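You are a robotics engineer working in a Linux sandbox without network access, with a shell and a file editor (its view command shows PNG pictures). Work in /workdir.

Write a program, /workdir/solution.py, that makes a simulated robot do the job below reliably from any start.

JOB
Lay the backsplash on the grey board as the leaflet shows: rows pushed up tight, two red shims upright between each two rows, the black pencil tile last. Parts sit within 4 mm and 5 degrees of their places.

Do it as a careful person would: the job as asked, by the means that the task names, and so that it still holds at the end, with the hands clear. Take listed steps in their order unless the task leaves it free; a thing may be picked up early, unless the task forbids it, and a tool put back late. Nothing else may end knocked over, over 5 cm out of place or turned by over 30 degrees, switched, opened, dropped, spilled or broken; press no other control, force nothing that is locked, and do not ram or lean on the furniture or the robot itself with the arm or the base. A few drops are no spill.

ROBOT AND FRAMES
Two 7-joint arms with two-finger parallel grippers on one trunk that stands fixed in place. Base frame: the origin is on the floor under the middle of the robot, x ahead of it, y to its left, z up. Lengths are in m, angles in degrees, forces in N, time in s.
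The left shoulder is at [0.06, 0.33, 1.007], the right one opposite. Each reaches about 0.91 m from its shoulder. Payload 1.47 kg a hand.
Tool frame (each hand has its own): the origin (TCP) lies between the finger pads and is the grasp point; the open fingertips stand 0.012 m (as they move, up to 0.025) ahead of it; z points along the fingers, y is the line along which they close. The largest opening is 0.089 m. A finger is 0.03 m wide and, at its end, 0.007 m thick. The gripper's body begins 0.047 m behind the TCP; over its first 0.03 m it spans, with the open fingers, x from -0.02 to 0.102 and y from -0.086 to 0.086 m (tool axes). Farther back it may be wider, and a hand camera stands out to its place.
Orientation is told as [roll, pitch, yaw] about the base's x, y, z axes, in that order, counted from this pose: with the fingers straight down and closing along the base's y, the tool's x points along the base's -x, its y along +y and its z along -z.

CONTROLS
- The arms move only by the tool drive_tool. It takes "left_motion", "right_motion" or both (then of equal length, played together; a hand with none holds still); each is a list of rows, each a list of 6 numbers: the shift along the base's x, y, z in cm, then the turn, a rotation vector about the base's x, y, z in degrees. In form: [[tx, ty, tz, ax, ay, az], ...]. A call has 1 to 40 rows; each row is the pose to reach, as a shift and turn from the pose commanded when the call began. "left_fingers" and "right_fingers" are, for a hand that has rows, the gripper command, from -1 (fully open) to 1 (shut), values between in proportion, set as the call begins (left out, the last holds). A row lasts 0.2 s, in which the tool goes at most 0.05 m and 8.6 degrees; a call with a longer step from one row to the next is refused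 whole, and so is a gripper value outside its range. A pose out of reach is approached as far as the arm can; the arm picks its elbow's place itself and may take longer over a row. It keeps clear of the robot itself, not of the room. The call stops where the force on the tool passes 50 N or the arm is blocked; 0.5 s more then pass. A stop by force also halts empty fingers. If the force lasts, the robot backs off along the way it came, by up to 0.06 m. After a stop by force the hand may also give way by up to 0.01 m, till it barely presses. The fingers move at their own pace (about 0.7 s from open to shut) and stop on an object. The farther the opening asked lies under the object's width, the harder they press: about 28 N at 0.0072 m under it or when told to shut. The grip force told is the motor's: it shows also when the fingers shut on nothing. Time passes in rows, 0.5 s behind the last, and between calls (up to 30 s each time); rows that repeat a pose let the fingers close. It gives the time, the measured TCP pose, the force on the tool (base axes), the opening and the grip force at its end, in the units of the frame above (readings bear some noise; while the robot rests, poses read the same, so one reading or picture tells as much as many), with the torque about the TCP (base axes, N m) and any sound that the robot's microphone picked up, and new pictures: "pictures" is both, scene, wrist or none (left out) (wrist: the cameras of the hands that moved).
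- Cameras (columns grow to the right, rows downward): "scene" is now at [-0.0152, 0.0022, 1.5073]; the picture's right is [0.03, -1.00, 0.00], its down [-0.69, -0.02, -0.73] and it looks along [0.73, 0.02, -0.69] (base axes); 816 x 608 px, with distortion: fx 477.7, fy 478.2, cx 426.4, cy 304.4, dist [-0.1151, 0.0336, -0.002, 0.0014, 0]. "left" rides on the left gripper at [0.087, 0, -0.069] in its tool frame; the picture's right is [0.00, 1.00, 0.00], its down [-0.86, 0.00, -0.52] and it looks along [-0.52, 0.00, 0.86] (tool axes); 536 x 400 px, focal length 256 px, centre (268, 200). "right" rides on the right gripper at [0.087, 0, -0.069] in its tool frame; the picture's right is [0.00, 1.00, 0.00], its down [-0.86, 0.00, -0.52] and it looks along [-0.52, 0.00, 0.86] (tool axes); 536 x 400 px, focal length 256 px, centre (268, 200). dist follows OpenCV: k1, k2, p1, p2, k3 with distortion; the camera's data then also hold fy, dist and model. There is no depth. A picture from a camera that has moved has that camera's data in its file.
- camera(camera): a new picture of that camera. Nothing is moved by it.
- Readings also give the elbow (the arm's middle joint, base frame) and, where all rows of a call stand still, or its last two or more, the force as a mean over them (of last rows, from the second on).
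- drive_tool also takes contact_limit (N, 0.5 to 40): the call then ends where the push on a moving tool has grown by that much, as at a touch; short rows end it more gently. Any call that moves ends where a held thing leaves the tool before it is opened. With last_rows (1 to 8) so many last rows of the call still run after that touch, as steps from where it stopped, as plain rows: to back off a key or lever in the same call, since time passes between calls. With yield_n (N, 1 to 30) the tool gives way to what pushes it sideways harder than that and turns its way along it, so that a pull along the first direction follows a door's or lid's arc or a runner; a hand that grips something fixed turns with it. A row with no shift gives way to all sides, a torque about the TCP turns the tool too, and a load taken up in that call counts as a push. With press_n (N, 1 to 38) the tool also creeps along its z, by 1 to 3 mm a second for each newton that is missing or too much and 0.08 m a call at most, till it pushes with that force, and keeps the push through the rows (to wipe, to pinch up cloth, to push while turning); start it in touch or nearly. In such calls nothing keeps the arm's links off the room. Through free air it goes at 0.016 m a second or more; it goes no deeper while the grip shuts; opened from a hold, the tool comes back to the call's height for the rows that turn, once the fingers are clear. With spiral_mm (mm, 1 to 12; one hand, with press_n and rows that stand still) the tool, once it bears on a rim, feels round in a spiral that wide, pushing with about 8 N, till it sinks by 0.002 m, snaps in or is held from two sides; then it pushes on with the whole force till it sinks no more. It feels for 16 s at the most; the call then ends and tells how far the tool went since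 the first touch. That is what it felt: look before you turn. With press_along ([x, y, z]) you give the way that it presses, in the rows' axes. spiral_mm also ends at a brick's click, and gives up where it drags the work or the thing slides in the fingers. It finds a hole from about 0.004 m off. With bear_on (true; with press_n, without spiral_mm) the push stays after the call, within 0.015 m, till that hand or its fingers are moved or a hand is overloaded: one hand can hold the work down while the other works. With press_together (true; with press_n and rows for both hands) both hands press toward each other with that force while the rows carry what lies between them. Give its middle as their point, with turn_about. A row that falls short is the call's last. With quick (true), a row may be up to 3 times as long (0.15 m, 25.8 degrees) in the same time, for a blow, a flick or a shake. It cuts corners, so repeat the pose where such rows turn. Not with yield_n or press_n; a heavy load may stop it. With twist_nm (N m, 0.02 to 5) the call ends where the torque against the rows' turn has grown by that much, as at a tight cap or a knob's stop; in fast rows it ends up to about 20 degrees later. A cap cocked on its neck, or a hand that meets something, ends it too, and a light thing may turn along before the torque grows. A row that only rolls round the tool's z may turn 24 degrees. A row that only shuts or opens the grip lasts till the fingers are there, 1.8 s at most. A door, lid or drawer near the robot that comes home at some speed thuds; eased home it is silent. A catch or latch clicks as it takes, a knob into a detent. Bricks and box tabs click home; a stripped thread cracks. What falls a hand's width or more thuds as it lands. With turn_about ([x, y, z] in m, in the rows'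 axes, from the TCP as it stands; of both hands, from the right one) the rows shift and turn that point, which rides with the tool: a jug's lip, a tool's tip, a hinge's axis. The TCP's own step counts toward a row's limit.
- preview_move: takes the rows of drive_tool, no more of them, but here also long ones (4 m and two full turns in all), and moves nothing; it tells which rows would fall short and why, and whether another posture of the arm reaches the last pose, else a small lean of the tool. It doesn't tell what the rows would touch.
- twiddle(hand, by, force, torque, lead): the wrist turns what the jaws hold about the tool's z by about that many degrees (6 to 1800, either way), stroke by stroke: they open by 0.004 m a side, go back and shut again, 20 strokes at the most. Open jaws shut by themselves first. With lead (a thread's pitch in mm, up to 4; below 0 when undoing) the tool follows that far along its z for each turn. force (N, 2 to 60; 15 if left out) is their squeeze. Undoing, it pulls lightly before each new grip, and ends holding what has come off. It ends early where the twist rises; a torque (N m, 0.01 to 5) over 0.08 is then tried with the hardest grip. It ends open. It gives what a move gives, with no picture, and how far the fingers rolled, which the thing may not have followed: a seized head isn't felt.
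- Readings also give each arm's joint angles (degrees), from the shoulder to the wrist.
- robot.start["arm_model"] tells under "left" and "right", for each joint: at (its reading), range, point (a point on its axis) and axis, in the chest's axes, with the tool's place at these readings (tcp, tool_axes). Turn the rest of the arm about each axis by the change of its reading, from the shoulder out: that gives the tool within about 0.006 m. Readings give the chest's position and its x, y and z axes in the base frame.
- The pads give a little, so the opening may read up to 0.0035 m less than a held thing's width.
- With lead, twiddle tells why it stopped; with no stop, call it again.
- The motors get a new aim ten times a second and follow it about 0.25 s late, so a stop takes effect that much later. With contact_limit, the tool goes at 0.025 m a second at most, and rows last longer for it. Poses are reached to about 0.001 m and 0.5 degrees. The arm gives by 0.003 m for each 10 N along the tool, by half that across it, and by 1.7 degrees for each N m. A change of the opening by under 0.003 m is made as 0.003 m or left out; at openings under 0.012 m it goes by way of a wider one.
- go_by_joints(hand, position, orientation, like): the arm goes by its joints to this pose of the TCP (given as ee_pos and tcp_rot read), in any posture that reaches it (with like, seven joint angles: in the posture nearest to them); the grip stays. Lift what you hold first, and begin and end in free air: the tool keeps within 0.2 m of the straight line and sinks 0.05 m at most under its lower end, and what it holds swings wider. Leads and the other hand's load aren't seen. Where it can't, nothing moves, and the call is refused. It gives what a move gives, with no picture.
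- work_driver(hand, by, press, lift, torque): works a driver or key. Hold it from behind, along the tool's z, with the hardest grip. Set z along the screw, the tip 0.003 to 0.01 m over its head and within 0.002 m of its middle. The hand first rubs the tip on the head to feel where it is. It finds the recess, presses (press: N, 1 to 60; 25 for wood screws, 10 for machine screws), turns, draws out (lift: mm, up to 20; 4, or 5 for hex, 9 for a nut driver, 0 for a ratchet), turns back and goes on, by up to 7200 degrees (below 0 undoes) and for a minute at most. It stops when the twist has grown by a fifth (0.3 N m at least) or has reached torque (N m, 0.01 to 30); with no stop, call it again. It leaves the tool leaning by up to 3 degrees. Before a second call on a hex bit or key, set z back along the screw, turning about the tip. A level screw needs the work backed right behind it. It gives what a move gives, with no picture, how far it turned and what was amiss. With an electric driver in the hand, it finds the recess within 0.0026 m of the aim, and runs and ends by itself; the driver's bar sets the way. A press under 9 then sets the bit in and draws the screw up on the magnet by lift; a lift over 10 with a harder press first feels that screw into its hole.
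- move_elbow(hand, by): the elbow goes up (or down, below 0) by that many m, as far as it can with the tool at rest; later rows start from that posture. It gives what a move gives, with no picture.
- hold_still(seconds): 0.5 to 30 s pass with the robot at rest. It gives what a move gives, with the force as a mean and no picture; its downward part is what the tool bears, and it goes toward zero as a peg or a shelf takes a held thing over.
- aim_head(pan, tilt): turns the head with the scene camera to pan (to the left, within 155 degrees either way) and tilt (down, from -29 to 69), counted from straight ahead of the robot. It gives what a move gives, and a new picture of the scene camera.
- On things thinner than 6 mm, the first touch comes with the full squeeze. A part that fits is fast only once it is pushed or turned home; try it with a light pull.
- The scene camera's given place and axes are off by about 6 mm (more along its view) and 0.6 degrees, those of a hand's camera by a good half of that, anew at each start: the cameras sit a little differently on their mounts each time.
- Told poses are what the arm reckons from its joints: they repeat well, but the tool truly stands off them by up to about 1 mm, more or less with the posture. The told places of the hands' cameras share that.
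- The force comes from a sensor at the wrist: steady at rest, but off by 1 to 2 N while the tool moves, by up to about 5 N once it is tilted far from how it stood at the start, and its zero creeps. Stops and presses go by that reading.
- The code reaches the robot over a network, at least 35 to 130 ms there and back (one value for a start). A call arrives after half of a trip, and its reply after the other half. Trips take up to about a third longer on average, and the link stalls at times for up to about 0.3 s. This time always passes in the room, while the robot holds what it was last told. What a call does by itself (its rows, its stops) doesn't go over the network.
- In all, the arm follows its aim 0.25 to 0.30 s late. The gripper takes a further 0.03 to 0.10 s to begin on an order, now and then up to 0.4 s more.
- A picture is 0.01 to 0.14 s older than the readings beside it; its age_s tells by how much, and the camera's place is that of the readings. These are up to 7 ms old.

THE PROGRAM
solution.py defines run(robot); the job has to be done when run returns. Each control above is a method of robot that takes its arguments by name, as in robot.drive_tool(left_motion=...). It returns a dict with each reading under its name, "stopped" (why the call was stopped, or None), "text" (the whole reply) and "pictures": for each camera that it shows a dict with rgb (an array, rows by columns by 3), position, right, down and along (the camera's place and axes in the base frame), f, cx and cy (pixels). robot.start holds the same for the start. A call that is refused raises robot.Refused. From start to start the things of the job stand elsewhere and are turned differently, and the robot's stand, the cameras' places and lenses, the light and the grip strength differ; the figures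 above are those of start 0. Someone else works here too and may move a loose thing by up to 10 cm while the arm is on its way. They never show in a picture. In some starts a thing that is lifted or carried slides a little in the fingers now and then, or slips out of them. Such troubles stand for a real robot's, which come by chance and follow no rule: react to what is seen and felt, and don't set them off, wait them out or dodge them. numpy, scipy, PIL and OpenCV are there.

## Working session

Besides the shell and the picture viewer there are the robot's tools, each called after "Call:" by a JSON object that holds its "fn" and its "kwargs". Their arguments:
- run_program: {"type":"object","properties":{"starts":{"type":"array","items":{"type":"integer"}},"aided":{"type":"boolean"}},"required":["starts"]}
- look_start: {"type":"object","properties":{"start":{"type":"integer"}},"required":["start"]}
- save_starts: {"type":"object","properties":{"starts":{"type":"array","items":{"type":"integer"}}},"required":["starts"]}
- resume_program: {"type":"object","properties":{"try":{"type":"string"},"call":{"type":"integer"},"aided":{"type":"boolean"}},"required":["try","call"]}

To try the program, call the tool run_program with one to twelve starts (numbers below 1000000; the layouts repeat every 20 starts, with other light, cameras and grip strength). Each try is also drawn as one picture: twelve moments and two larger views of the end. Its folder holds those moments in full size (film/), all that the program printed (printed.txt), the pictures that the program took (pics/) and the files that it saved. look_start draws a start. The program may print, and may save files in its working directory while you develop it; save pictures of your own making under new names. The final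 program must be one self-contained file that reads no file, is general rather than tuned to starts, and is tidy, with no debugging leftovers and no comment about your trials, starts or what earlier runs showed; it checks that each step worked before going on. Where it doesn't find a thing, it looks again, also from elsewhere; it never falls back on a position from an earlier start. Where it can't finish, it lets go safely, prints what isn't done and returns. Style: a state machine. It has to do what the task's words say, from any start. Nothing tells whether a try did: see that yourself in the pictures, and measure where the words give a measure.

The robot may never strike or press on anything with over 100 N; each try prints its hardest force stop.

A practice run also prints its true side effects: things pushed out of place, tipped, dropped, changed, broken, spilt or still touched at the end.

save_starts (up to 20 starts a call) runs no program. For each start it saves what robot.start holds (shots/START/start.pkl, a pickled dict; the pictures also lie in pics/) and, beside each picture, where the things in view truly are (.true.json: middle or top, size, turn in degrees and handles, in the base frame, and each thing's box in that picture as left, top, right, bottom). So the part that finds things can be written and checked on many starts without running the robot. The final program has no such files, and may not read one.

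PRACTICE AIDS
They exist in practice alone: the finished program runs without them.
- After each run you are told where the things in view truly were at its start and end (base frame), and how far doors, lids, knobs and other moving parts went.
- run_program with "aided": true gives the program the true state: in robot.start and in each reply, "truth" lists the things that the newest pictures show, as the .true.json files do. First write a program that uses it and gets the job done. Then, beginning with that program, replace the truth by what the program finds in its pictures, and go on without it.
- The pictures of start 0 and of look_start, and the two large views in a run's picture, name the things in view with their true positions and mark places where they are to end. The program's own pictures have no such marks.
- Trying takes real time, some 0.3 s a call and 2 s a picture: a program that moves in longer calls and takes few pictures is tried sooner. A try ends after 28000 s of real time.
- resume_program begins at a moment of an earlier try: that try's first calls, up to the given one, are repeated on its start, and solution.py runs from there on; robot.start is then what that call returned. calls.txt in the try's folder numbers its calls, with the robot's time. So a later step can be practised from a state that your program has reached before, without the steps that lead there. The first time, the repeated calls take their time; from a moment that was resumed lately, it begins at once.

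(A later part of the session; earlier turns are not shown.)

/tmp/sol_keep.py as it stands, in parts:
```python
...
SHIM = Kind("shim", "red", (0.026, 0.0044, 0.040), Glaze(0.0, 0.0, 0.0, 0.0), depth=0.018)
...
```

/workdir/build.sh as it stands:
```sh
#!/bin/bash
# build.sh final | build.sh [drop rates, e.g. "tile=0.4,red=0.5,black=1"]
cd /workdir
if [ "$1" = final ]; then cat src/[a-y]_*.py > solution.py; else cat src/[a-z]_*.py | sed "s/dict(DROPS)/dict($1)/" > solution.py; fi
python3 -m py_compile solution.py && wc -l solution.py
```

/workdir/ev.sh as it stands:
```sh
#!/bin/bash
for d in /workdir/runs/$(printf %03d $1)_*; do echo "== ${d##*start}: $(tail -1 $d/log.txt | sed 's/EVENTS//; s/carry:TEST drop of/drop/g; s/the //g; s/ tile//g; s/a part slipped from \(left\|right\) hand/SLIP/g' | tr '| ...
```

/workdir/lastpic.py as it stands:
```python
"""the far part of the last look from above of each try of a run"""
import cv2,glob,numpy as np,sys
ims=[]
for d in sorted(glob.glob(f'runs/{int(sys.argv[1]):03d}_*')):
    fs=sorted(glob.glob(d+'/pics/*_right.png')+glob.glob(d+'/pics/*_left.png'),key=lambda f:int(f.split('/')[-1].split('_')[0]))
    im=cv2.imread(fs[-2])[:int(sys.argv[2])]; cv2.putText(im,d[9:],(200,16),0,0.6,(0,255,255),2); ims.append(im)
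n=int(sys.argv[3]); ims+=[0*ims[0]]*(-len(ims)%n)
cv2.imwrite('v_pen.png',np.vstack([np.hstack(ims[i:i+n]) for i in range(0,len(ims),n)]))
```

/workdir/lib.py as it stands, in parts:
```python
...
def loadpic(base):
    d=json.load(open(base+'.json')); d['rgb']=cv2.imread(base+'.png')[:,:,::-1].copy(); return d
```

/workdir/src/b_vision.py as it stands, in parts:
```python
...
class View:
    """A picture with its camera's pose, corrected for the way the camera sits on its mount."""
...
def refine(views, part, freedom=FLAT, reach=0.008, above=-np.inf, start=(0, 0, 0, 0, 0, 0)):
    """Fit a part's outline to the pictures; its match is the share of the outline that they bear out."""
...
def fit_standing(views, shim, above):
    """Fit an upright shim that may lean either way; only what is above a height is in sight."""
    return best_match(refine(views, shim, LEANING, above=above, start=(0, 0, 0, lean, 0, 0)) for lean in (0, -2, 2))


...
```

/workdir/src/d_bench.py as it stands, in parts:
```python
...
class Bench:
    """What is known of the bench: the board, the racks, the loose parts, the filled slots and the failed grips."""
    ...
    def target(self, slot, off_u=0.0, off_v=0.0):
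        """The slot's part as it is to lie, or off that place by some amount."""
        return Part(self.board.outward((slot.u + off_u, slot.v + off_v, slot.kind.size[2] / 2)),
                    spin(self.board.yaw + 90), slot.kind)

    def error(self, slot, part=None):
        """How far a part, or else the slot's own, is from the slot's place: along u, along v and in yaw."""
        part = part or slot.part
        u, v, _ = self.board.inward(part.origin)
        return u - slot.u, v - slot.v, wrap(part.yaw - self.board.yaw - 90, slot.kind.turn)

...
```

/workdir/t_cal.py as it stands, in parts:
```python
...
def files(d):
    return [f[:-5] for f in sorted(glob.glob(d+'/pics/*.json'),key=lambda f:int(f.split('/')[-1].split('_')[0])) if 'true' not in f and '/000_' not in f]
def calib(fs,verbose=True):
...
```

View /workdir/v_pen.png

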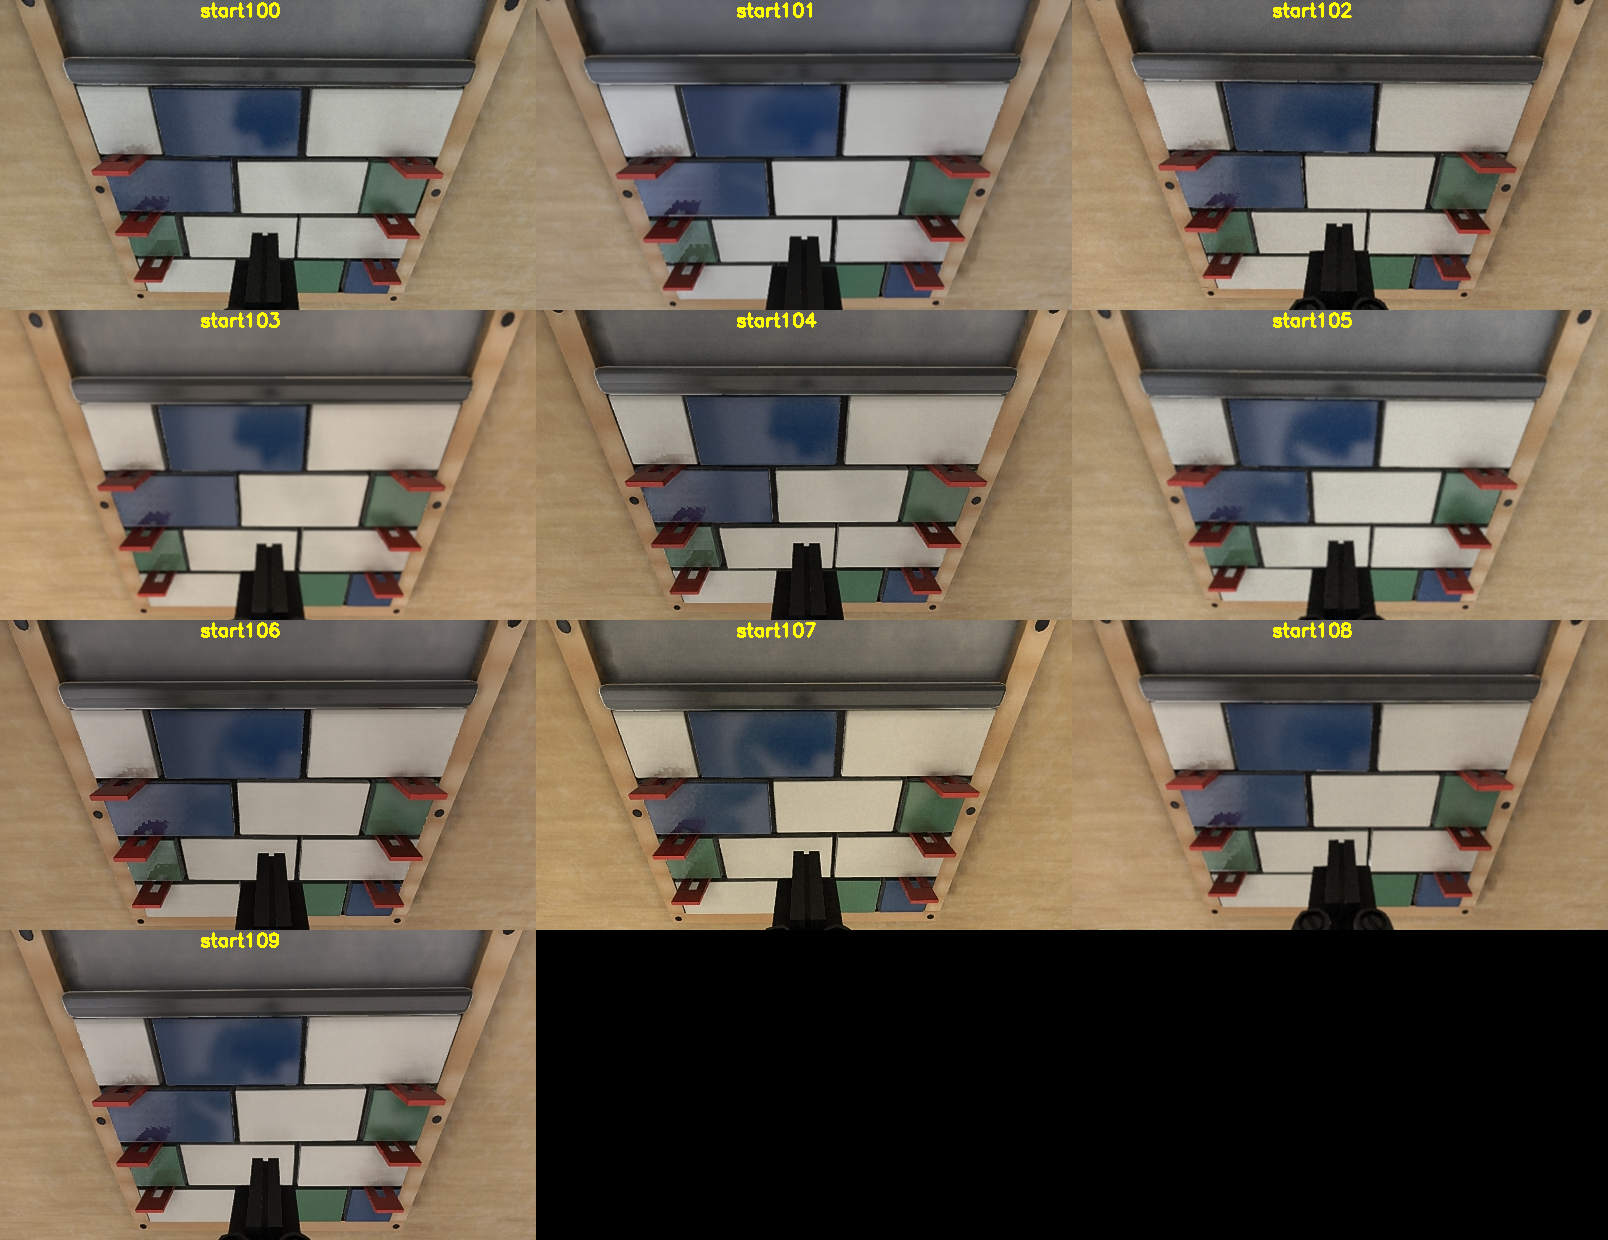

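Call:
{"fn": "run_program", "kwargs": {"starts": [110,111,112,113,114,115,116,117,118,119], "aided": false}}

```text
start 110: the program ran to its end; ended at 1242 s after 495 calls; force stops 0; side effects: none; picture: runs/029_start110/film.png
truly, at the start (base frame, m): white tile middle [0.437, 0.275, 0.745], turned 12.0 degrees; green tile middle [0.42, -0.245, 0.745], turned 0.0 degrees; blue half tile middle [0.549, -0.244, 0.745], turned 2.0 degrees; green half tile middle [0.549, 0.456, 0.745], turned -12.0 degrees; white tile middle [0.579, 0.363, 0.745], turned 13.0 degrees; white tile middle [0.423, 0.448, 0.745], turned 7.0 degrees; tile shim middle [0.715, 0.412, 0.764], turned -90.0 degrees; tile shim middle [0.715, -0.168, 0.764], turned -90.0 degrees; blue tile middle [0.591, -0.312, 0.745], turned -1.0 degrees; white tile middle [0.449, 0.353, 0.745], turned -3.0 degrees; green half tile middle [0.644, -0.234, 0.745], turned -6.0 degrees; tile shim middle [0.715, 0.35, 0.764], turned -90.0 degrees; tile shim middle [0.715, -0.23, 0.764], turned -90.0 degrees; white half tile middle [0.645, 0.486, 0.745], turned -13.0 degrees; blue tile middle [0.431, -0.36, 0.745], turned 13.0 degrees; white tile middle [0.596, 0.255, 0.745], turned -12.0 degrees
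truly, at the end (base frame, m): white tile middle [0.553, 0.032, 0.756], turned -90.0 degrees; green tile middle [0.445, 0.033, 0.756], turned 90.0 degrees; blue half tile middle [0.445, -0.05, 0.756], turned 90.0 degrees; green half tile middle [0.499, 0.168, 0.756], turned -90.0 degrees; white tile middle [0.499, -0.023, 0.756], turned -90.0 degrees; white tile middle [0.499, 0.086, 0.756], turned -89.0 degrees; tile shim middle [0.581, 0.169, 0.771], turned 90.0 degrees; tile shim middle [0.472, -0.05, 0.771], turned -90.0 degrees; blue tile middle [0.553, 0.143, 0.756], turned 90.0 degrees; white tile middle [0.445, 0.141, 0.756], turned -90.0 degrees; green half tile middle [0.553, -0.049, 0.756], turned 0.0 degrees; tile shim middle [0.526, 0.168, 0.771], turned -90.0 degrees; tile shim middle [0.526, -0.05, 0.771], turned -90.0 degrees; white half tile middle [0.608, 0.169, 0.756], turned -90.0 degrees; blue tile middle [0.607, 0.088, 0.756], turned 90.0 degrees; white tile middle [0.608, -0.023, 0.756], turned -90.0 degrees
Setback in SET_DOWN: the white tile does not go into its place
Setback in CARRY: a part slipped from the left hand
Setback in APPROACH: the white tile is not where it was
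Setback in SET_DOWN: a part slipped from the left hand
Setback in CARRY: a part slipped from the left hand
The backsplash is laid.

start 111: the program ran to its end; ended at 1084 s after 435 calls; force stops 0; side effects: none; picture: runs/029_start111/film.png
truly, at the start (base frame, m): white tile middle [0.445, 0.315, 0.745], turned 3.0 degrees; green tile middle [0.443, -0.15, 0.745], turned -24.0 degrees; blue half tile middle [0.561, -0.214, 0.745], turned 3.0 degrees; green half tile middle [0.556, 0.507, 0.745], turned -8.0 degrees; white tile middle [0.589, 0.399, 0.745], turned 1.0 degrees; white tile middle [0.456, 0.53, 0.745], turned -7.0 degrees; tile shim middle [0.715, 0.462, 0.764], turned -90.0 degrees; tile shim middle [0.715, -0.118, 0.764], turned -90.0 degrees; blue tile middle [0.591, -0.3, 0.745], turned 0.0 degrees; white tile middle [0.458, 0.419, 0.745], turned 19.0 degrees; green half tile middle [0.574, -0.138, 0.745], turned 30.0 degrees; tile shim middle [0.715, 0.4, 0.764], turned -90.0 degrees; tile shim middle [0.715, -0.18, 0.764], turned -90.0 degrees; white half tile middle [0.646, 0.494, 0.745], turned 20.0 degrees; blue tile middle [0.437, -0.295, 0.745], turned 13.0 degrees; white tile middle [0.608, 0.315, 0.745], turned 20.0 degrees
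truly, at the end (base frame, m): white tile middle [0.445, 0.192, 0.756], turned -90.0 degrees; green tile middle [0.445, 0.084, 0.756], turned 90.0 degrees; blue half tile middle [0.445, -0.001, 0.756], turned 90.0 degrees; green half tile middle [0.499, 0.219, 0.756], turned -90.0 degrees; white tile middle [0.499, 0.027, 0.756], turned -90.0 degrees; white tile middle [0.608, 0.028, 0.756], turned -90.0 degrees; tile shim middle [0.581, 0.221, 0.771], turned -90.0 degrees; tile shim middle [0.472, 0.0, 0.771], turned -90.0 degrees; blue tile middle [0.553, 0.193, 0.756], turned 90.0 degrees; white tile middle [0.499, 0.136, 0.756], turned -91.0 degrees; green half tile middle [0.553, 0.0, 0.756], turned 90.0 degrees; tile shim middle [0.526, 0.22, 0.771], turned -90.0 degrees; tile shim middle [0.526, 0.0, 0.771], turned -90.0 degrees; white half tile middle [0.608, 0.218, 0.756], turned 180.0 degrees; blue tile middle [0.608, 0.138, 0.756], turned 90.0 degrees; white tile middle [0.553, 0.082, 0.756], turned -90.0 degrees
Setback in CARRY: a part slipped from the left hand
Setback in CARRY: a part slipped from the left hand
The backsplash is laid.

start 112: the program ran to its end; ended at 941 s after 371 calls; force stops 0; side effects: none; picture: runs/029_start112/film.png
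truly, at the start (base frame, m): white tile middle [0.442, 0.288, 0.745], turned 1.0 degrees; green tile middle [0.434, -0.22, 0.745], turned -6.0 degrees; blue half tile middle [0.563, -0.232, 0.745], turned -144.0 degrees; green half tile middle [0.563, 0.429, 0.745], turned -29.0 degrees; white tile middle [0.596, 0.353, 0.745], turned -2.0 degrees; white tile middle [0.458, 0.476, 0.745], turned -2.0 degrees; tile shim middle [0.715, 0.412, 0.764], turned -90.0 degrees; tile shim middle [0.715, -0.168, 0.764], turned -90.0 degrees; blue tile middle [0.589, -0.35, 0.745], turned 9.0 degrees; white tile middle [0.455, 0.393, 0.745], turned 8.0 degrees; green half tile middle [0.651, -0.255, 0.745], turned -3.0 degrees; tile shim middle [0.715, 0.35, 0.764], turned -90.0 degrees; tile shim middle [0.715, -0.23, 0.764], turned -90.0 degrees; white half tile middle [0.656, 0.48, 0.745], turned 0.0 degrees; blue tile middle [0.433, -0.324, 0.745], turned -38.0 degrees; white tile middle [0.566, 0.265, 0.745], turned -7.0 degrees
truly, at the end (base frame, m): white tile middle [0.445, 0.141, 0.756], turned -90.0 degrees; green tile middle [0.445, 0.033, 0.756], turned 90.0 degrees; blue half tile middle [0.445, -0.05, 0.756], turned -90.0 degrees; green half tile middle [0.499, 0.169, 0.756], turned -90.0 degrees; white tile middle [0.499, 0.087, 0.756], turned -90.0 degrees; white tile middle [0.607, -0.022, 0.756], turned -89.0 degrees; tile shim middle [0.581, 0.171, 0.771], turned -90.0 degrees; tile shim middle [0.472, -0.05, 0.771], turned -90.0 degrees; blue tile middle [0.554, 0.143, 0.756], turned 90.0 degrees; white tile middle [0.554, 0.032, 0.756], turned -89.0 degrees; green half tile middle [0.553, -0.049, 0.756], turned 90.0 degrees; tile shim middle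 [0.526, 0.17, 0.771], turned -90.0 degrees; tile shim middle [0.526, -0.05, 0.771], turned -90.0 degrees; white half tile middle [0.608, 0.169, 0.756], turned -90.0 degrees; blue tile middle [0.607, 0.089, 0.756], turned 90.0 degrees; white tile middle [0.499, -0.023, 0.756], turned -90.0 degrees
The backsplash is laid.

start 113: the program ran to its end; ended at 1141 s after 443 calls; force stops 0; side effects: none; picture: runs/029_start113/film.png
truly, at the start (base frame, m): white tile middle [0.433, 0.223, 0.745], turned -5.0 degrees; green tile middle [0.42, -0.291, 0.745], turned 1.0 degrees; blue half tile middle [0.525, -0.291, 0.745], turned 0.0 degrees; green half tile middle [0.564, 0.417, 0.745], turned -1.0 degrees; white tile middle [0.588, 0.31, 0.745], turned -2.0 degrees; white tile middle [0.441, 0.426, 0.745], turned 8.0 degrees; tile shim middle [0.715, 0.362, 0.764], turned -90.0 degrees; tile shim middle [0.715, -0.218, 0.764], turned -90.0 degrees; blue tile middle [0.602, -0.374, 0.745], turned 2.0 degrees; white tile middle [0.431, 0.322, 0.745], turned -33.0 degrees; green half tile middle [0.644, -0.297, 0.745], turned -4.0 degrees; tile shim middle [0.715, 0.3, 0.764], turned -90.0 degrees; tile shim middle [0.715, -0.28, 0.764], turned -90.0 degrees; white half tile middle [0.654, 0.419, 0.745], turned 26.0 degrees; blue tile middle [0.475, -0.378, 0.745], turned -27.0 degrees; white tile middle [0.57, 0.215, 0.745], turned -5.0 degrees
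truly, at the end (base frame, m): white tile middle [0.608, -0.073, 0.756], turned -90.0 degrees; green tile middle [0.445, -0.016, 0.756], turned 90.0 degrees; blue half tile middle [0.445, -0.1, 0.756], turned 90.0 degrees; green half tile middle [0.499, 0.119, 0.756], turned -90.0 degrees; white tile middle [0.499, -0.073, 0.756], turned -90.0 degrees; white tile middle [0.553, -0.017, 0.756], turned -90.0 degrees; tile shim middle [0.581, 0.121, 0.771], turned -90.0 degrees; tile shim middle [0.472, -0.101, 0.771], turned -90.0 degrees; blue tile middle [0.553, 0.093, 0.756], turned 90.0 degrees; white tile middle [0.499, 0.036, 0.756], turned -90.0 degrees; green half tile middle [0.553, -0.099, 0.756], turned 90.0 degrees; tile shim middle [0.526, 0.12, 0.771], turned -90.0 degrees; tile shim middle [0.526, -0.101, 0.771], turned -90.0 degrees; white half tile middle [0.608, 0.119, 0.756], turned -90.0 degrees; blue tile middle [0.607, 0.039, 0.756], turned 90.0 degrees; white tile middle [0.445, 0.091, 0.756], turned -90.0 degrees
Setback in SET_DOWN: the white tile does not go into its place
Setback in APPROACH: the white tile is not where it was
Setback in CARRY: the left arm fell short of its aim
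Setback in RECOVER: the left arm fell short of its aim
The backsplash is laid.

start 114: the program ran to its end; ended at 1137 s after 466 calls; force stops 0; side effects: none; picture: runs/029_start114/film.png
truly, at the start (base frame, m): white tile middle [0.41, 0.115, 0.745], turned 4.0 degrees; green tile middle [0.38, -0.355, 0.745], turned 36.0 degrees; blue half tile middle [0.494, -0.41, 0.745], turned -6.0 degrees; green half tile middle [0.51, 0.29, 0.745], turned -2.0 degrees; white tile middle [0.533, 0.221, 0.745], turned -2.0 degrees; white tile middle [0.389, 0.311, 0.745], turned 0.0 degrees; tile shim middle [0.665, 0.262, 0.764], turned -90.0 degrees; tile shim middle [0.665, -0.318, 0.764], turned -90.0 degrees; blue tile middle [0.544, -0.497, 0.745], turned 23.0 degrees; white tile middle [0.387, 0.19, 0.745], turned -4.0 degrees; green half tile middle [0.588, -0.349, 0.745], turned 4.0 degrees; tile shim middle [0.665, 0.2, 0.764], turned -90.0 degrees; tile shim middle [0.665, -0.38, 0.764], turned -90.0 degrees; white half tile middle [0.584, 0.338, 0.745], turned -12.0 degrees; blue tile middle [0.393, -0.475, 0.745], turned -25.0 degrees; white tile middle [0.544, 0.112, 0.745], turned -8.0 degrees
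truly, at the end (base frame, m): white tile middle [0.395, -0.008, 0.756], turned -90.0 degrees; green tile middle [0.395, -0.117, 0.756], turned 90.0 degrees; blue half tile middle [0.395, -0.2, 0.756], turned 90.0 degrees; green half tile middle [0.449, 0.02, 0.756], turned -90.0 degrees; white tile middle [0.45, -0.061, 0.756], turned -91.0 degrees; white tile middle [0.558, -0.173, 0.756], turned -90.0 degrees; tile shim middle [0.531, 0.02, 0.771], turned -90.0 degrees; tile shim middle [0.422, -0.199, 0.771], turned -90.0 degrees; blue tile middle [0.557, -0.063, 0.756], turned 90.0 degrees; white tile middle [0.449, -0.173, 0.756], turned -90.0 degrees; green half tile middle [0.503, -0.2, 0.756], turned 180.0 degrees; tile shim middle [0.476, 0.019, 0.771], turned -90.0 degrees; tile shim middle [0.476, -0.199, 0.771], turned -90.0 degrees; white half tile middle [0.558, 0.02, 0.756], turned -90.0 degrees; blue tile middle [0.503, -0.007, 0.756], turned 90.0 degrees; white tile middle [0.504, -0.117, 0.756], turned -90.0 degrees
Setback in CARRY: a part slipped from the right hand
Setback in CARRY: a part slipped from the left hand
Setback in CARRY: a part slipped from the left hand
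The backsplash is laid.

start 115: the program ran to its end; ended at 1346 s after 558 calls; force stops 0; side effects: none; picture: runs/029_start115/film.png
truly, at the start (base frame, m): white tile middle [0.404, 0.22, 0.745], turned -4.0 degrees; green tile middle [0.372, -0.261, 0.745], turned 4.0 degrees; blue half tile middle [0.511, -0.284, 0.745], turned -9.0 degrees; green half tile middle [0.512, 0.433, 0.745], turned -1.0 degrees; white tile middle [0.563, 0.308, 0.745], turned 4.0 degrees; white tile middle [0.396, 0.404, 0.745], turned -7.0 degrees; tile shim middle [0.665, 0.362, 0.764], turned -90.0 degrees; tile shim middle [0.665, -0.218, 0.764], turned -90.0 degrees; blue tile middle [0.535, -0.395, 0.745], turned 22.0 degrees; white tile middle [0.381, 0.318, 0.745], turned -5.0 degrees; green half tile middle [0.597, -0.26, 0.745], turned 6.0 degrees; tile shim middle [0.665, 0.3, 0.764], turned -90.0 degrees; tile shim middle [0.665, -0.28, 0.764], turned -90.0 degrees; white half tile middle [0.583, 0.387, 0.745], turned 2.0 degrees; blue tile middle [0.402, -0.404, 0.745], turned 6.0 degrees; white tile middle [0.551, 0.198, 0.745], turned -1.0 degrees
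truly, at the end (base frame, m): white tile middle [0.395, 0.091, 0.756], turned -90.0 degrees; green tile middle [0.395, -0.016, 0.756], turned 90.0 degrees; blue half tile middle [0.395, -0.101, 0.756], turned 90.0 degrees; green half tile middle [0.449, 0.118, 0.756], turned -90.0 degrees; white tile middle [0.449, -0.073, 0.756], turned -90.0 degrees; white tile middle [0.503, -0.017, 0.756], turned -90.0 degrees; tile shim middle [0.531, 0.12, 0.771], turned -90.0 degrees; tile shim middle [0.422, -0.1, 0.771], turned -90.0 degrees; blue tile middle [0.557, 0.037, 0.756], turned 90.0 degrees; white tile middle [0.448, 0.036, 0.756], turned -90.0 degrees; green half tile middle [0.503, -0.098, 0.756], turned 90.0 degrees; tile shim middle [0.476, 0.12, 0.771], turned 90.0 degrees; tile shim middle [0.476, -0.101, 0.771], turned -90.0 degrees; white half tile middle [0.558, 0.119, 0.756], turned -90.0 degrees; blue tile middle [0.503, 0.092, 0.756], turned 90.0 degrees; white tile middle [0.558, -0.073, 0.756], turned -90.0 degrees
Setback in CARRY: a part slipped from the left hand
Setback in CARRY: a part slipped from the right hand
Setback in PARK: a part slipped from the right hand
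Setback in PARK: a part slipped from the right hand
Setback in CARRY: a part slipped from the left hand
The backsplash is laid.

start 116: the program ran to its end; ended at 1012 s after 413 calls; force stops 0; side effects: none; picture: runs/029_start116/film.png
truly, at the start (base frame, m): white tile middle [0.36, 0.321, 0.745], turned 2.0 degrees; green tile middle [0.354, -0.177, 0.745], turned 14.0 degrees; blue half tile middle [0.457, -0.206, 0.745], turned 6.0 degrees; green half tile middle [0.462, 0.529, 0.745], turned -13.0 degrees; white tile middle [0.496, 0.414, 0.745], turned -2.0 degrees; white tile middle [0.349, 0.482, 0.745], turned -2.0 degrees; tile shim middle [0.615, 0.462, 0.764], turned -90.0 degrees; tile shim middle [0.615, -0.118, 0.764], turned -90.0 degrees; blue tile middle [0.499, -0.291, 0.745], turned -19.0 degrees; white tile middle [0.345, 0.397, 0.745], turned 8.0 degrees; green half tile middle [0.526, -0.163, 0.745], turned 0.0 degrees; tile shim middle [0.615, 0.4, 0.764], turned -90.0 degrees; tile shim middle [0.615, -0.18, 0.764], turned -90.0 degrees; white half tile middle [0.556, 0.51, 0.745], turned -2.0 degrees; blue tile middle [0.353, -0.286, 0.745], turned -32.0 degrees; white tile middle [0.493, 0.315, 0.745], turned 10.0 degrees
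truly, at the end (base frame, m): white tile middle [0.345, 0.192, 0.756], turned -90.0 degrees; green tile middle [0.345, 0.083, 0.756], turned 90.0 degrees; blue half tile middle [0.345, 0.0, 0.756], turned 90.0 degrees; green half tile middle [0.399, 0.22, 0.756], turned -90.0 degrees; white tile middle [0.454, 0.082, 0.756], turned -89.0 degrees; white tile middle [0.508, 0.028, 0.756], turned -90.0 degrees; tile shim middle [0.481, 0.221, 0.771], turned -90.0 degrees; tile shim middle [0.372, 0.001, 0.771], turned -90.0 degrees; blue tile middle [0.453, 0.192, 0.756], turned 90.0 degrees; white tile middle [0.4, 0.137, 0.756], turned -91.0 degrees; green half tile middle [0.453, 0.0, 0.756], turned 90.0 degrees; tile shim middle [0.426, 0.22, 0.771], turned -90.0 degrees; tile shim middle [0.426, 0.001, 0.771], turned -90.0 degrees; white half tile middle [0.508, 0.22, 0.756], turned -90.0 degrees; blue tile middle [0.507, 0.137, 0.756], turned 90.0 degrees; white tile middle [0.399, 0.027, 0.756], turned -90.0 degrees
Setback in GRIP: the fingers missed the green half tile
The backsplash is laid.

start 117: the program ran to its end; ended at 1031 s after 415 calls; force stops 0; side effects: none; picture: runs/029_start117/film.png
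truly, at the start (base frame, m): white tile middle [0.349, 0.111, 0.745], turned 2.0 degrees; green tile middle [0.353, -0.365, 0.745], turned -14.0 degrees; blue half tile middle [0.466, -0.399, 0.745], turned 8.0 degrees; green half tile middle [0.461, 0.336, 0.745], turned 5.0 degrees; white tile middle [0.523, 0.216, 0.745], turned 7.0 degrees; white tile middle [0.364, 0.323, 0.745], turned 4.0 degrees; tile shim middle [0.615, 0.262, 0.764], turned -90.0 degrees; tile shim middle [0.615, -0.318, 0.764], turned -90.0 degrees; blue tile middle [0.515, -0.484, 0.745], turned 19.0 degrees; white tile middle [0.336, 0.204, 0.745], turned 10.0 degrees; green half tile middle [0.461, -0.321, 0.745], turned -3.0 degrees; tile shim middle [0.615, 0.2, 0.764], turned -90.0 degrees; tile shim middle [0.615, -0.38, 0.764], turned -90.0 degrees; white half tile middle [0.539, 0.336, 0.745], turned -33.0 degrees; blue tile middle [0.344, -0.47, 0.745], turned 35.0 degrees; white tile middle [0.494, 0.145, 0.745], turned 0.0 degrees
truly, at the end (base frame, m): white tile middle [0.345, -0.01, 0.756], turned -90.0 degrees; green tile middle [0.345, -0.118, 0.756], turned 90.0 degrees; blue half tile middle [0.345, -0.201, 0.756], turned 90.0 degrees; green half tile middle [0.399, 0.02, 0.756], turned -90.0 degrees; white tile middle [0.399, -0.062, 0.756], turned -89.0 degrees; white tile middle [0.508, -0.173, 0.756], turned -90.0 degrees; tile shim middle [0.481, 0.02, 0.771], turned -90.0 degrees; tile shim middle [0.372, -0.2, 0.771], turned -90.0 degrees; blue tile middle [0.453, -0.008, 0.756], turned 90.0 degrees; white tile middle [0.399, -0.173, 0.756], turned -90.0 degrees; green half tile middle [0.453, -0.2, 0.756], turned 90.0 degrees; tile shim middle [0.426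, 0.02, 0.771], turned -90.0 degrees; tile shim middle [0.426, -0.2, 0.771], turned -90.0 degrees; white half tile middle [0.508, 0.019, 0.756], turned -90.0 degrees; blue tile middle [0.507, -0.062, 0.756], turned 90.0 degrees; white tile middle [0.453, -0.119, 0.756], turned -89.0 degrees
Setback in GRIP: the fingers missed the blue half tile
The backsplash is laid.

start 118: the program ran to its end; ended at 985 s after 402 calls; force stops 0; side effects: none; picture: runs/029_start118/film.png
truly, at the start (base frame, m): white tile middle [0.328, 0.273, 0.745], turned -12.0 degrees; green tile middle [0.356, -0.233, 0.745], turned -20.0 degrees; blue half tile middle [0.461, -0.22, 0.745], turned 2.0 degrees; green half tile middle [0.462, 0.438, 0.745], turned -5.0 degrees; white tile middle [0.499, 0.358, 0.745], turned 15.0 degrees; white tile middle [0.36, 0.457, 0.745], turned 4.0 degrees; tile shim middle [0.615, 0.412, 0.764], turned -90.0 degrees; tile shim middle [0.615, -0.168, 0.764], turned -90.0 degrees; blue tile middle [0.478, -0.355, 0.745], turned 13.0 degrees; white tile middle [0.328, 0.355, 0.745], turned 4.0 degrees; green half tile middle [0.549, -0.221, 0.745], turned 3.0 degrees; tile shim middle [0.615, 0.35, 0.764], turned -90.0 degrees; tile shim middle [0.615, -0.23, 0.764], turned -90.0 degrees; white half tile middle [0.555, 0.48, 0.745], turned 21.0 degrees; blue tile middle [0.342, -0.357, 0.745], turned 19.0 degrees; white tile middle [0.497, 0.246, 0.745], turned 8.0 degrees
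truly, at the end (base frame, m): white tile middle [0.345, 0.143, 0.756], turned -90.0 degrees; green tile middle [0.345, 0.033, 0.756], turned 90.0 degrees; blue half tile middle [0.345, -0.05, 0.756], turned 90.0 degrees; green half tile middle [0.399, 0.17, 0.756], turned -90.0 degrees; white tile middle [0.399, 0.087, 0.756], turned -91.0 degrees; white tile middle [0.453, 0.033, 0.756], turned -90.0 degrees; tile shim middle [0.481, 0.17, 0.771], turned -90.0 degrees; tile shim middle [0.372, -0.05, 0.771], turned -90.0 degrees; blue tile middle [0.453, 0.143, 0.756], turned 90.0 degrees; white tile middle [0.399, -0.023, 0.756], turned -90.0 degrees; green half tile middle [0.453, -0.05, 0.756], turned 90.0 degrees; tile shim middle [0.426, 0.17, 0.771], turned -90.0 degrees; tile shim middle [0.426, -0.051, 0.771], turned -90.0 degrees; white half tile middle [0.508, 0.169, 0.756], turned -90.0 degrees; blue tile middle [0.507, 0.087, 0.756], turned 90.0 degrees; white tile middle [0.508, -0.023, 0.756], turned -90.0 degrees
The backsplash is laid.

start 119: the program ran to its end; ended at 1068 s after 426 calls; force stops 0; side effects: none; picture: runs/029_start119/film.png
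truly, at the start (base frame, m): white tile middle [0.471, 0.163, 0.745], turned 1.0 degrees; green tile middle [0.507, -0.302, 0.745], turned -10.0 degrees; blue half tile middle [0.616, -0.311, 0.745], turned 6.0 degrees; green half tile middle [0.619, 0.369, 0.745], turned 2.0 degrees; white tile middle [0.625, 0.252, 0.745], turned -4.0 degrees; white tile middle [0.5, 0.375, 0.745], turned 16.0 degrees; tile shim middle [0.765, 0.312, 0.764], turned -90.0 degrees; tile shim middle [0.765, -0.268, 0.764], turned -90.0 degrees; blue tile middle [0.661, -0.423, 0.745], turned 12.0 degrees; white tile middle [0.482, 0.273, 0.745], turned 13.0 degrees; green half tile middle [0.696, -0.324, 0.745], turned 21.0 degrees; tile shim middle [0.765, 0.25, 0.764], turned -90.0 degrees; tile shim middle [0.765, -0.33, 0.764], turned -90.0 degrees; white half tile middle [0.685, 0.381, 0.745], turned 0.0 degrees; blue tile middle [0.513, -0.455, 0.745], turned 11.0 degrees; white tile middle [0.613, 0.143, 0.745], turned -4.0 degrees
truly, at the end (base frame, m): white tile middle [0.495, 0.042, 0.756], turned -90.0 degrees; green tile middle [0.495, -0.066, 0.756], turned 90.0 degrees; blue half tile middle [0.495, -0.15, 0.756], turned 90.0 degrees; green half tile middle [0.549, 0.07, 0.756], turned -90.0 degrees; white tile middle [0.549, -0.123, 0.756], turned -90.0 degrees; white tile middle [0.604, -0.068, 0.756], turned -90.0 degrees; tile shim middle [0.522, 0.071, 0.771], turned -90.0 degrees; tile shim middle [0.576, -0.15, 0.771], turned -90.0 degrees; blue tile middle [0.603, 0.043, 0.756], turned 90.0 degrees; white tile middle [0.549, -0.014, 0.756], turned -90.0 degrees; green half tile middle [0.603, -0.15, 0.756], turned 90.0 degrees; tile shim middle [0.576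, 0.07, 0.771], turned -90.0 degrees; tile shim middle [0.522, -0.151, 0.771], turned -90.0 degrees; white half tile middle [0.658, 0.068, 0.756], turned -90.0 degrees; blue tile middle [0.657, -0.013, 0.756], turned 90.0 degrees; white tile middle [0.658, -0.123, 0.756], turned -90.0 degrees
Setback in GRIP: the fingers met something beside the white tile
The backsplash is laid.
```

```bash
cd /workdir && python3 lastpic.py 29 310 3; cat > t_end2.py <<'EOF'
"""measure all 19 parts of un-aided tries from their last two pictures"""
from t_cal import *
for d in sorted(glob.glob(f'runs/{int(sys.argv[1]):03d}_*')):
    fs=files(d); k=max(i for i in range(30) if 'scene' in fs[i] and all('left' in f for f in fs[i+1:i+6]) and all('right' in f for f in fs[i+6:i+10]))
    board,mounts,greys,m,guess=calib(fs[k:k+10],False); b=Bench(board)
    vs=[View(loadpic(f),mounts[int('right' in f.split('/')[-1])],greys[int('right' in f.split('/')[-1])]) for f in fs[-2:]]
    T,S=[],[]
    for s in b.slots:
        p=fit_standing(vs[:1],b.target(s),board.origin[2]+0.013) if s.kind is SHIM else refine(vs,b.target(s),reach=0.006)
        e=b.error(s,p); row=(np.hypot(*e[:2])*1000,np.degrees(np.arccos(min(p.axes[2,2],1))) if s.kind is SHIM else abs(e[2]),p.match)
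        (S if s.kind is SHIM else T).append(row)
    T,S=np.array(T),np.array(S)
    print(d[9:],'head off',((guess.origin-board.origin)[:2]*1000).round(),'screws',len(m),'| tiles %.1f mm %.1f deg m%.2f | shims %.1f mm lean %.1f m%.2f | pencil %.1f mm %.1f deg m%.2f'%(*T[:-1,:2].max(0),T[:-1,2].min(),*S[:,:2].max(0),S[:,2].min(),*T[-1]))
EOF
python3 t_end2.py 29
```

```text
start110 head off [ 7. -6.] screws 36 | tiles 1.6 mm 0.6 deg m0.72 | shims 1.5 mm lean 2.7 m0.68 | pencil 0.5 mm 0.0 deg m0.84
start111 head off [ 6. -1.] screws 36 | tiles 1.9 mm 0.9 deg m0.65 | shims 0.9 mm lean 1.9 m0.66 | pencil 0.5 mm 0.1 deg m0.78
start112 head off [10.  6.] screws 36 | tiles 2.4 mm 0.8 deg m0.68 | shims 1.0 mm lean 1.7 m0.66 | pencil 1.1 mm 0.0 deg m0.97
start113 head off [-1.  2.] screws 36 | tiles 2.7 mm 1.1 deg m0.69 | shims 1.0 mm lean 2.0 m0.71 | pencil 0.7 mm 0.0 deg m0.96
start114 head off [ 8. -5.] screws 36 | tiles 2.0 mm 0.7 deg m0.74 | shims 1.5 mm lean 1.0 m0.95 | pencil 1.5 mm 0.1 deg m0.89
start115 head off [13. -1.] screws 36 | tiles 2.9 mm 0.6 deg m0.69 | shims 0.8 mm lean 1.1 m0.66 | pencil 1.3 mm 0.0 deg m0.76
start116 head off [-2.  9.] screws 36 | tiles 1.8 mm 0.6 deg m0.70 | shims 1.3 mm lean 0.4 m0.98 | pencil 1.3 mm 0.0 deg m0.82
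start117 head off [2. 4.] screws 36 | tiles 1.6 mm 0.8 deg m0.73 | shims 1.2 mm lean 1.6 m0.85 | pencil 0.5 mm 0.1 deg m0.96
start118 head off [10.  6.] screws 36 | tiles 2.0 mm 0.9 deg m0.71 | shims 1.5 mm lean 2.3 m0.98 | pencil 1.9 mm 0.1 deg m0.83
start119 head off [20. -9.] screws 36 | tiles 2.0 mm 0.6 deg m0.72 | shims 0.9 mm lean 1.1 m0.95 | pencil 1.0 mm 0.0 deg m0.89
```

View /workdir/v_pen.png

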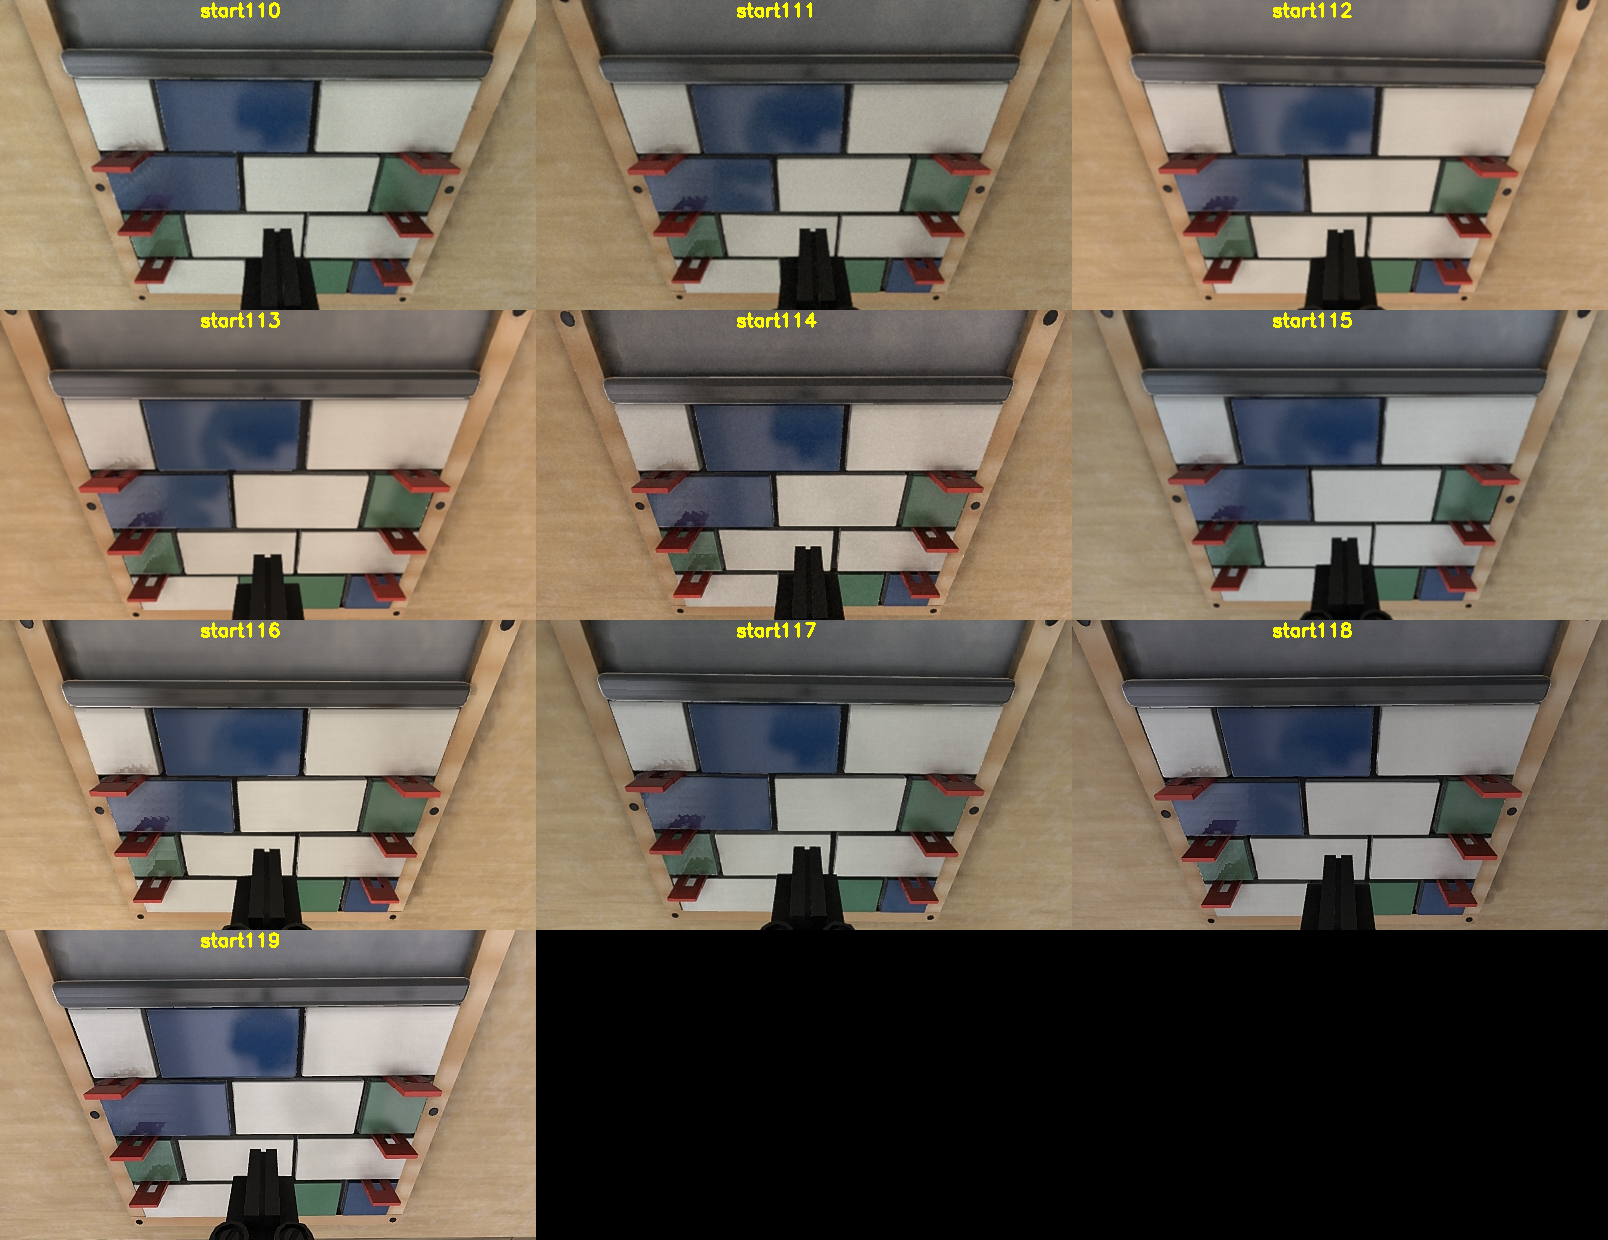

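```bash
cd /workdir && cp solution.py final_029.py && ./build.sh
```

```text
1854 solution.py
```

Call:
{"fn": "run_program", "kwargs": {"starts": [113,110], "aided": true}}

```text
start 113: the program ran to its end; ended at 1071 s after 420 calls; force stops 0; side effects: none; picture: runs/030_start113/film.png
truly, at the start (base frame, m): white tile middle [0.433, 0.223, 0.745], turned -5.0 degrees; green tile middle [0.42, -0.291, 0.745], turned 1.0 degrees; blue half tile middle [0.525, -0.291, 0.745], turned 0.0 degrees; green half tile middle [0.564, 0.417, 0.745], turned -1.0 degrees; white tile middle [0.588, 0.31, 0.745], turned -2.0 degrees; white tile middle [0.441, 0.426, 0.745], turned 8.0 degrees; tile shim middle [0.715, 0.362, 0.764], turned -90.0 degrees; tile shim middle [0.715, -0.218, 0.764], turned -90.0 degrees; blue tile middle [0.602, -0.374, 0.745], turned 2.0 degrees; white tile middle [0.431, 0.322, 0.745], turned -33.0 degrees; green half tile middle [0.644, -0.297, 0.745], turned -4.0 degrees; tile shim middle [0.715, 0.3, 0.764], turned -90.0 degrees; tile shim middle [0.715, -0.28, 0.764], turned -90.0 degrees; white half tile middle [0.654, 0.419, 0.745], turned 26.0 degrees; blue tile middle [0.475, -0.378, 0.745], turned -27.0 degrees; white tile middle [0.57, 0.215, 0.745], turned -5.0 degrees
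truly, at the end (base frame, m): white tile middle [0.445, 0.093, 0.756], turned -90.0 degrees; green tile middle [0.445, -0.016, 0.756], turned 90.0 degrees; blue half tile middle [0.445, -0.099, 0.756], turned 90.0 degrees; green half tile middle [0.499, 0.119, 0.756], turned -90.0 degrees; white tile middle [0.498, 0.035, 0.756], turned -91.0 degrees; white tile middle [0.608, -0.073, 0.756], turned -90.0 degrees; tile shim middle [0.581, 0.12, 0.771], turned -90.0 degrees; tile shim middle [0.472, -0.1, 0.771], turned -90.0 degrees; blue tile middle [0.553, 0.092, 0.756], turned 90.0 degrees; white tile middle [0.553, -0.019, 0.756], turned -89.0 degrees; green half tile middle [0.553, -0.1, 0.756], turned 90.0 degrees; tile shim middle [0.526, 0.12, 0.771], turned -90.0 degrees; tile shim middle [0.526, -0.101, 0.771], turned -90.0 degrees; white half tile middle [0.608, 0.118, 0.756], turned -90.0 degrees; blue tile middle [0.608, 0.038, 0.756], turned 90.0 degrees; white tile middle [0.499, -0.073, 0.756], turned -90.0 degrees
The backsplash is laid.
calls 420 t 1071.4 setbacks 1

start 110: the program ran to its end; ended at 1040 s after 419 calls; force stops 0; side effects: none; picture: runs/030_start110/film.png
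truly, at the start (base frame, m): white tile middle [0.437, 0.275, 0.745], turned 12.0 degrees; green tile middle [0.42, -0.245, 0.745], turned 0.0 degrees; blue half tile middle [0.549, -0.244, 0.745], turned 2.0 degrees; green half tile middle [0.549, 0.456, 0.745], turned -12.0 degrees; white tile middle [0.579, 0.363, 0.745], turned 13.0 degrees; white tile middle [0.423, 0.448, 0.745], turned 7.0 degrees; tile shim middle [0.715, 0.412, 0.764], turned -90.0 degrees; tile shim middle [0.715, -0.168, 0.764], turned -90.0 degrees; blue tile middle [0.591, -0.312, 0.745], turned -1.0 degrees; white tile middle [0.449, 0.353, 0.745], turned -3.0 degrees; green half tile middle [0.644, -0.234, 0.745], turned -6.0 degrees; tile shim middle [0.715, 0.35, 0.764], turned -90.0 degrees; tile shim middle [0.715, -0.23, 0.764], turned -90.0 degrees; white half tile middle [0.645, 0.486, 0.745], turned -13.0 degrees; blue tile middle [0.431, -0.36, 0.745], turned 13.0 degrees; white tile middle [0.596, 0.255, 0.745], turned -12.0 degrees
truly, at the end (base frame, m): white tile middle [0.445, 0.141, 0.756], turned -90.0 degrees; green tile middle [0.445, 0.034, 0.756], turned 90.0 degrees; blue half tile middle [0.445, -0.05, 0.756], turned 0.0 degrees; green half tile middle [0.499, 0.169, 0.756], turned -90.0 degrees; white tile middle [0.499, 0.086, 0.756], turned -90.0 degrees; white tile middle [0.552, 0.03, 0.756], turned -90.0 degrees; tile shim middle [0.581, 0.17, 0.771], turned -90.0 degrees; tile shim middle [0.472, -0.051, 0.771], turned -90.0 degrees; blue tile middle [0.553, 0.143, 0.756], turned 90.0 degrees; white tile middle [0.499, -0.023, 0.756], turned -90.0 degrees; green half tile middle [0.553, -0.05, 0.756], turned 0.0 degrees; tile shim middle [0.526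, 0.169, 0.771], turned -90.0 degrees; tile shim middle [0.526, -0.051, 0.771], turned -90.0 degrees; white half tile middle [0.608, 0.168, 0.756], turned -90.0 degrees; blue tile middle [0.61, 0.088, 0.756], turned 90.0 degrees; white tile middle [0.608, -0.023, 0.756], turned -90.0 degrees
The backsplash is laid.
calls 419 t 1040.0 setbacks 3
```

```bash
cd /workdir && cp final_029.py solution.py && ./ev.sh 30
```

```text
== 110:  22:grip:fingers met something beside blue half|179:carry:SLIP|217:SHIFT|224:carry:SLIP|290:SHIFT|415:SHIFT|
== 113:  50:SHIFT|99:SHIFT|206:grip:fingers met something beside white|220:SHIFT|388:SHIFT|
```

```bash
cd /workdir && ls start0 start0/pics; python3 - <<'EOF'
import json
j=json.load(open('shots/0/pics/000_scene.true.json'))
print({k:(v if k!='things' else len(v)) for k,v in j.items()})
seen=set()
for t in j['things']:
    if t['name'] not in seen: seen.add(t['name']); print(t)
EOF
python3 - <<'EOF'
import cv2
a=cv2.imread('/workdir/start0/pics/000_scene.png'); print(a.shape)
cv2.imwrite('/workdir/v/a.png',cv2.resize(a[130:400,230:690],None,fx=3,fy=3,interpolation=cv2.INTER_CUBIC))
EOF
```

```text
start0:
pics

start0/pics:
000_left.json
000_left.png
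000_right.json
000_right.png
000_scene.json
000_scene.png
{'time_s': 0.0, 'things': 16}
{'name': 'white tile', 'centre': [0.477, 0.164, 0.745], 'size': [0.105, 0.05, 0.01], 'yaw': -4.0, 'tilt': 0, 'foot_top_z': [0.74, 0.75], 'box': [326, 398, 366, 450]}
{'name': 'green tile', 'centre': [0.502, -0.344, 0.745], 'size': [0.105, 0.05, 0.01], 'yaw': -3.0, 'tilt': 0, 'foot_top_z': [0.74, 0.75], 'box': [598, 388, 639, 440]}
{'name': 'blue half tile', 'centre': [0.616, -0.365, 0.745], 'size': [0.05, 0.05, 0.01], 'yaw': -2.0, 'tilt': 0, 'foot_top_z': [0.74, 0.75], 'box': [599, 355, 629, 378]}
{'name': 'green half tile', 'centre': [0.595, 0.346, 0.745], 'size': [0.05, 0.05, 0.01], 'yaw': -178.0, 'tilt': 0, 'foot_top_z': [0.74, 0.75], 'box': [252, 360, 282, 383]}
{'name': 'tile shim', 'centre': [0.765, 0.312, 0.764], 'size': [0.026, 0.004, 0.04], 'yaw': -90.0, 'tilt': 0, 'foot_top_z': [0.744, 0.784]}
{'name': 'blue tile', 'centre': [0.629, -0.457, 0.745], 'size': [0.105, 0.05, 0.01], 'yaw': 1.0, 'tilt': 0, 'foot_top_z': [0.74, 0.75], 'box': [635, 341, 676, 383]}
{'name': 'white half tile', 'centre': [0.672, 0.342, 0.745], 'size': [0.05, 0.05, 0.01], 'yaw': -2.0, 'tilt': 0, 'foot_top_z': [0.74, 0.75], 'box': [263, 334, 288, 354]}
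(608, 816, 3)
```

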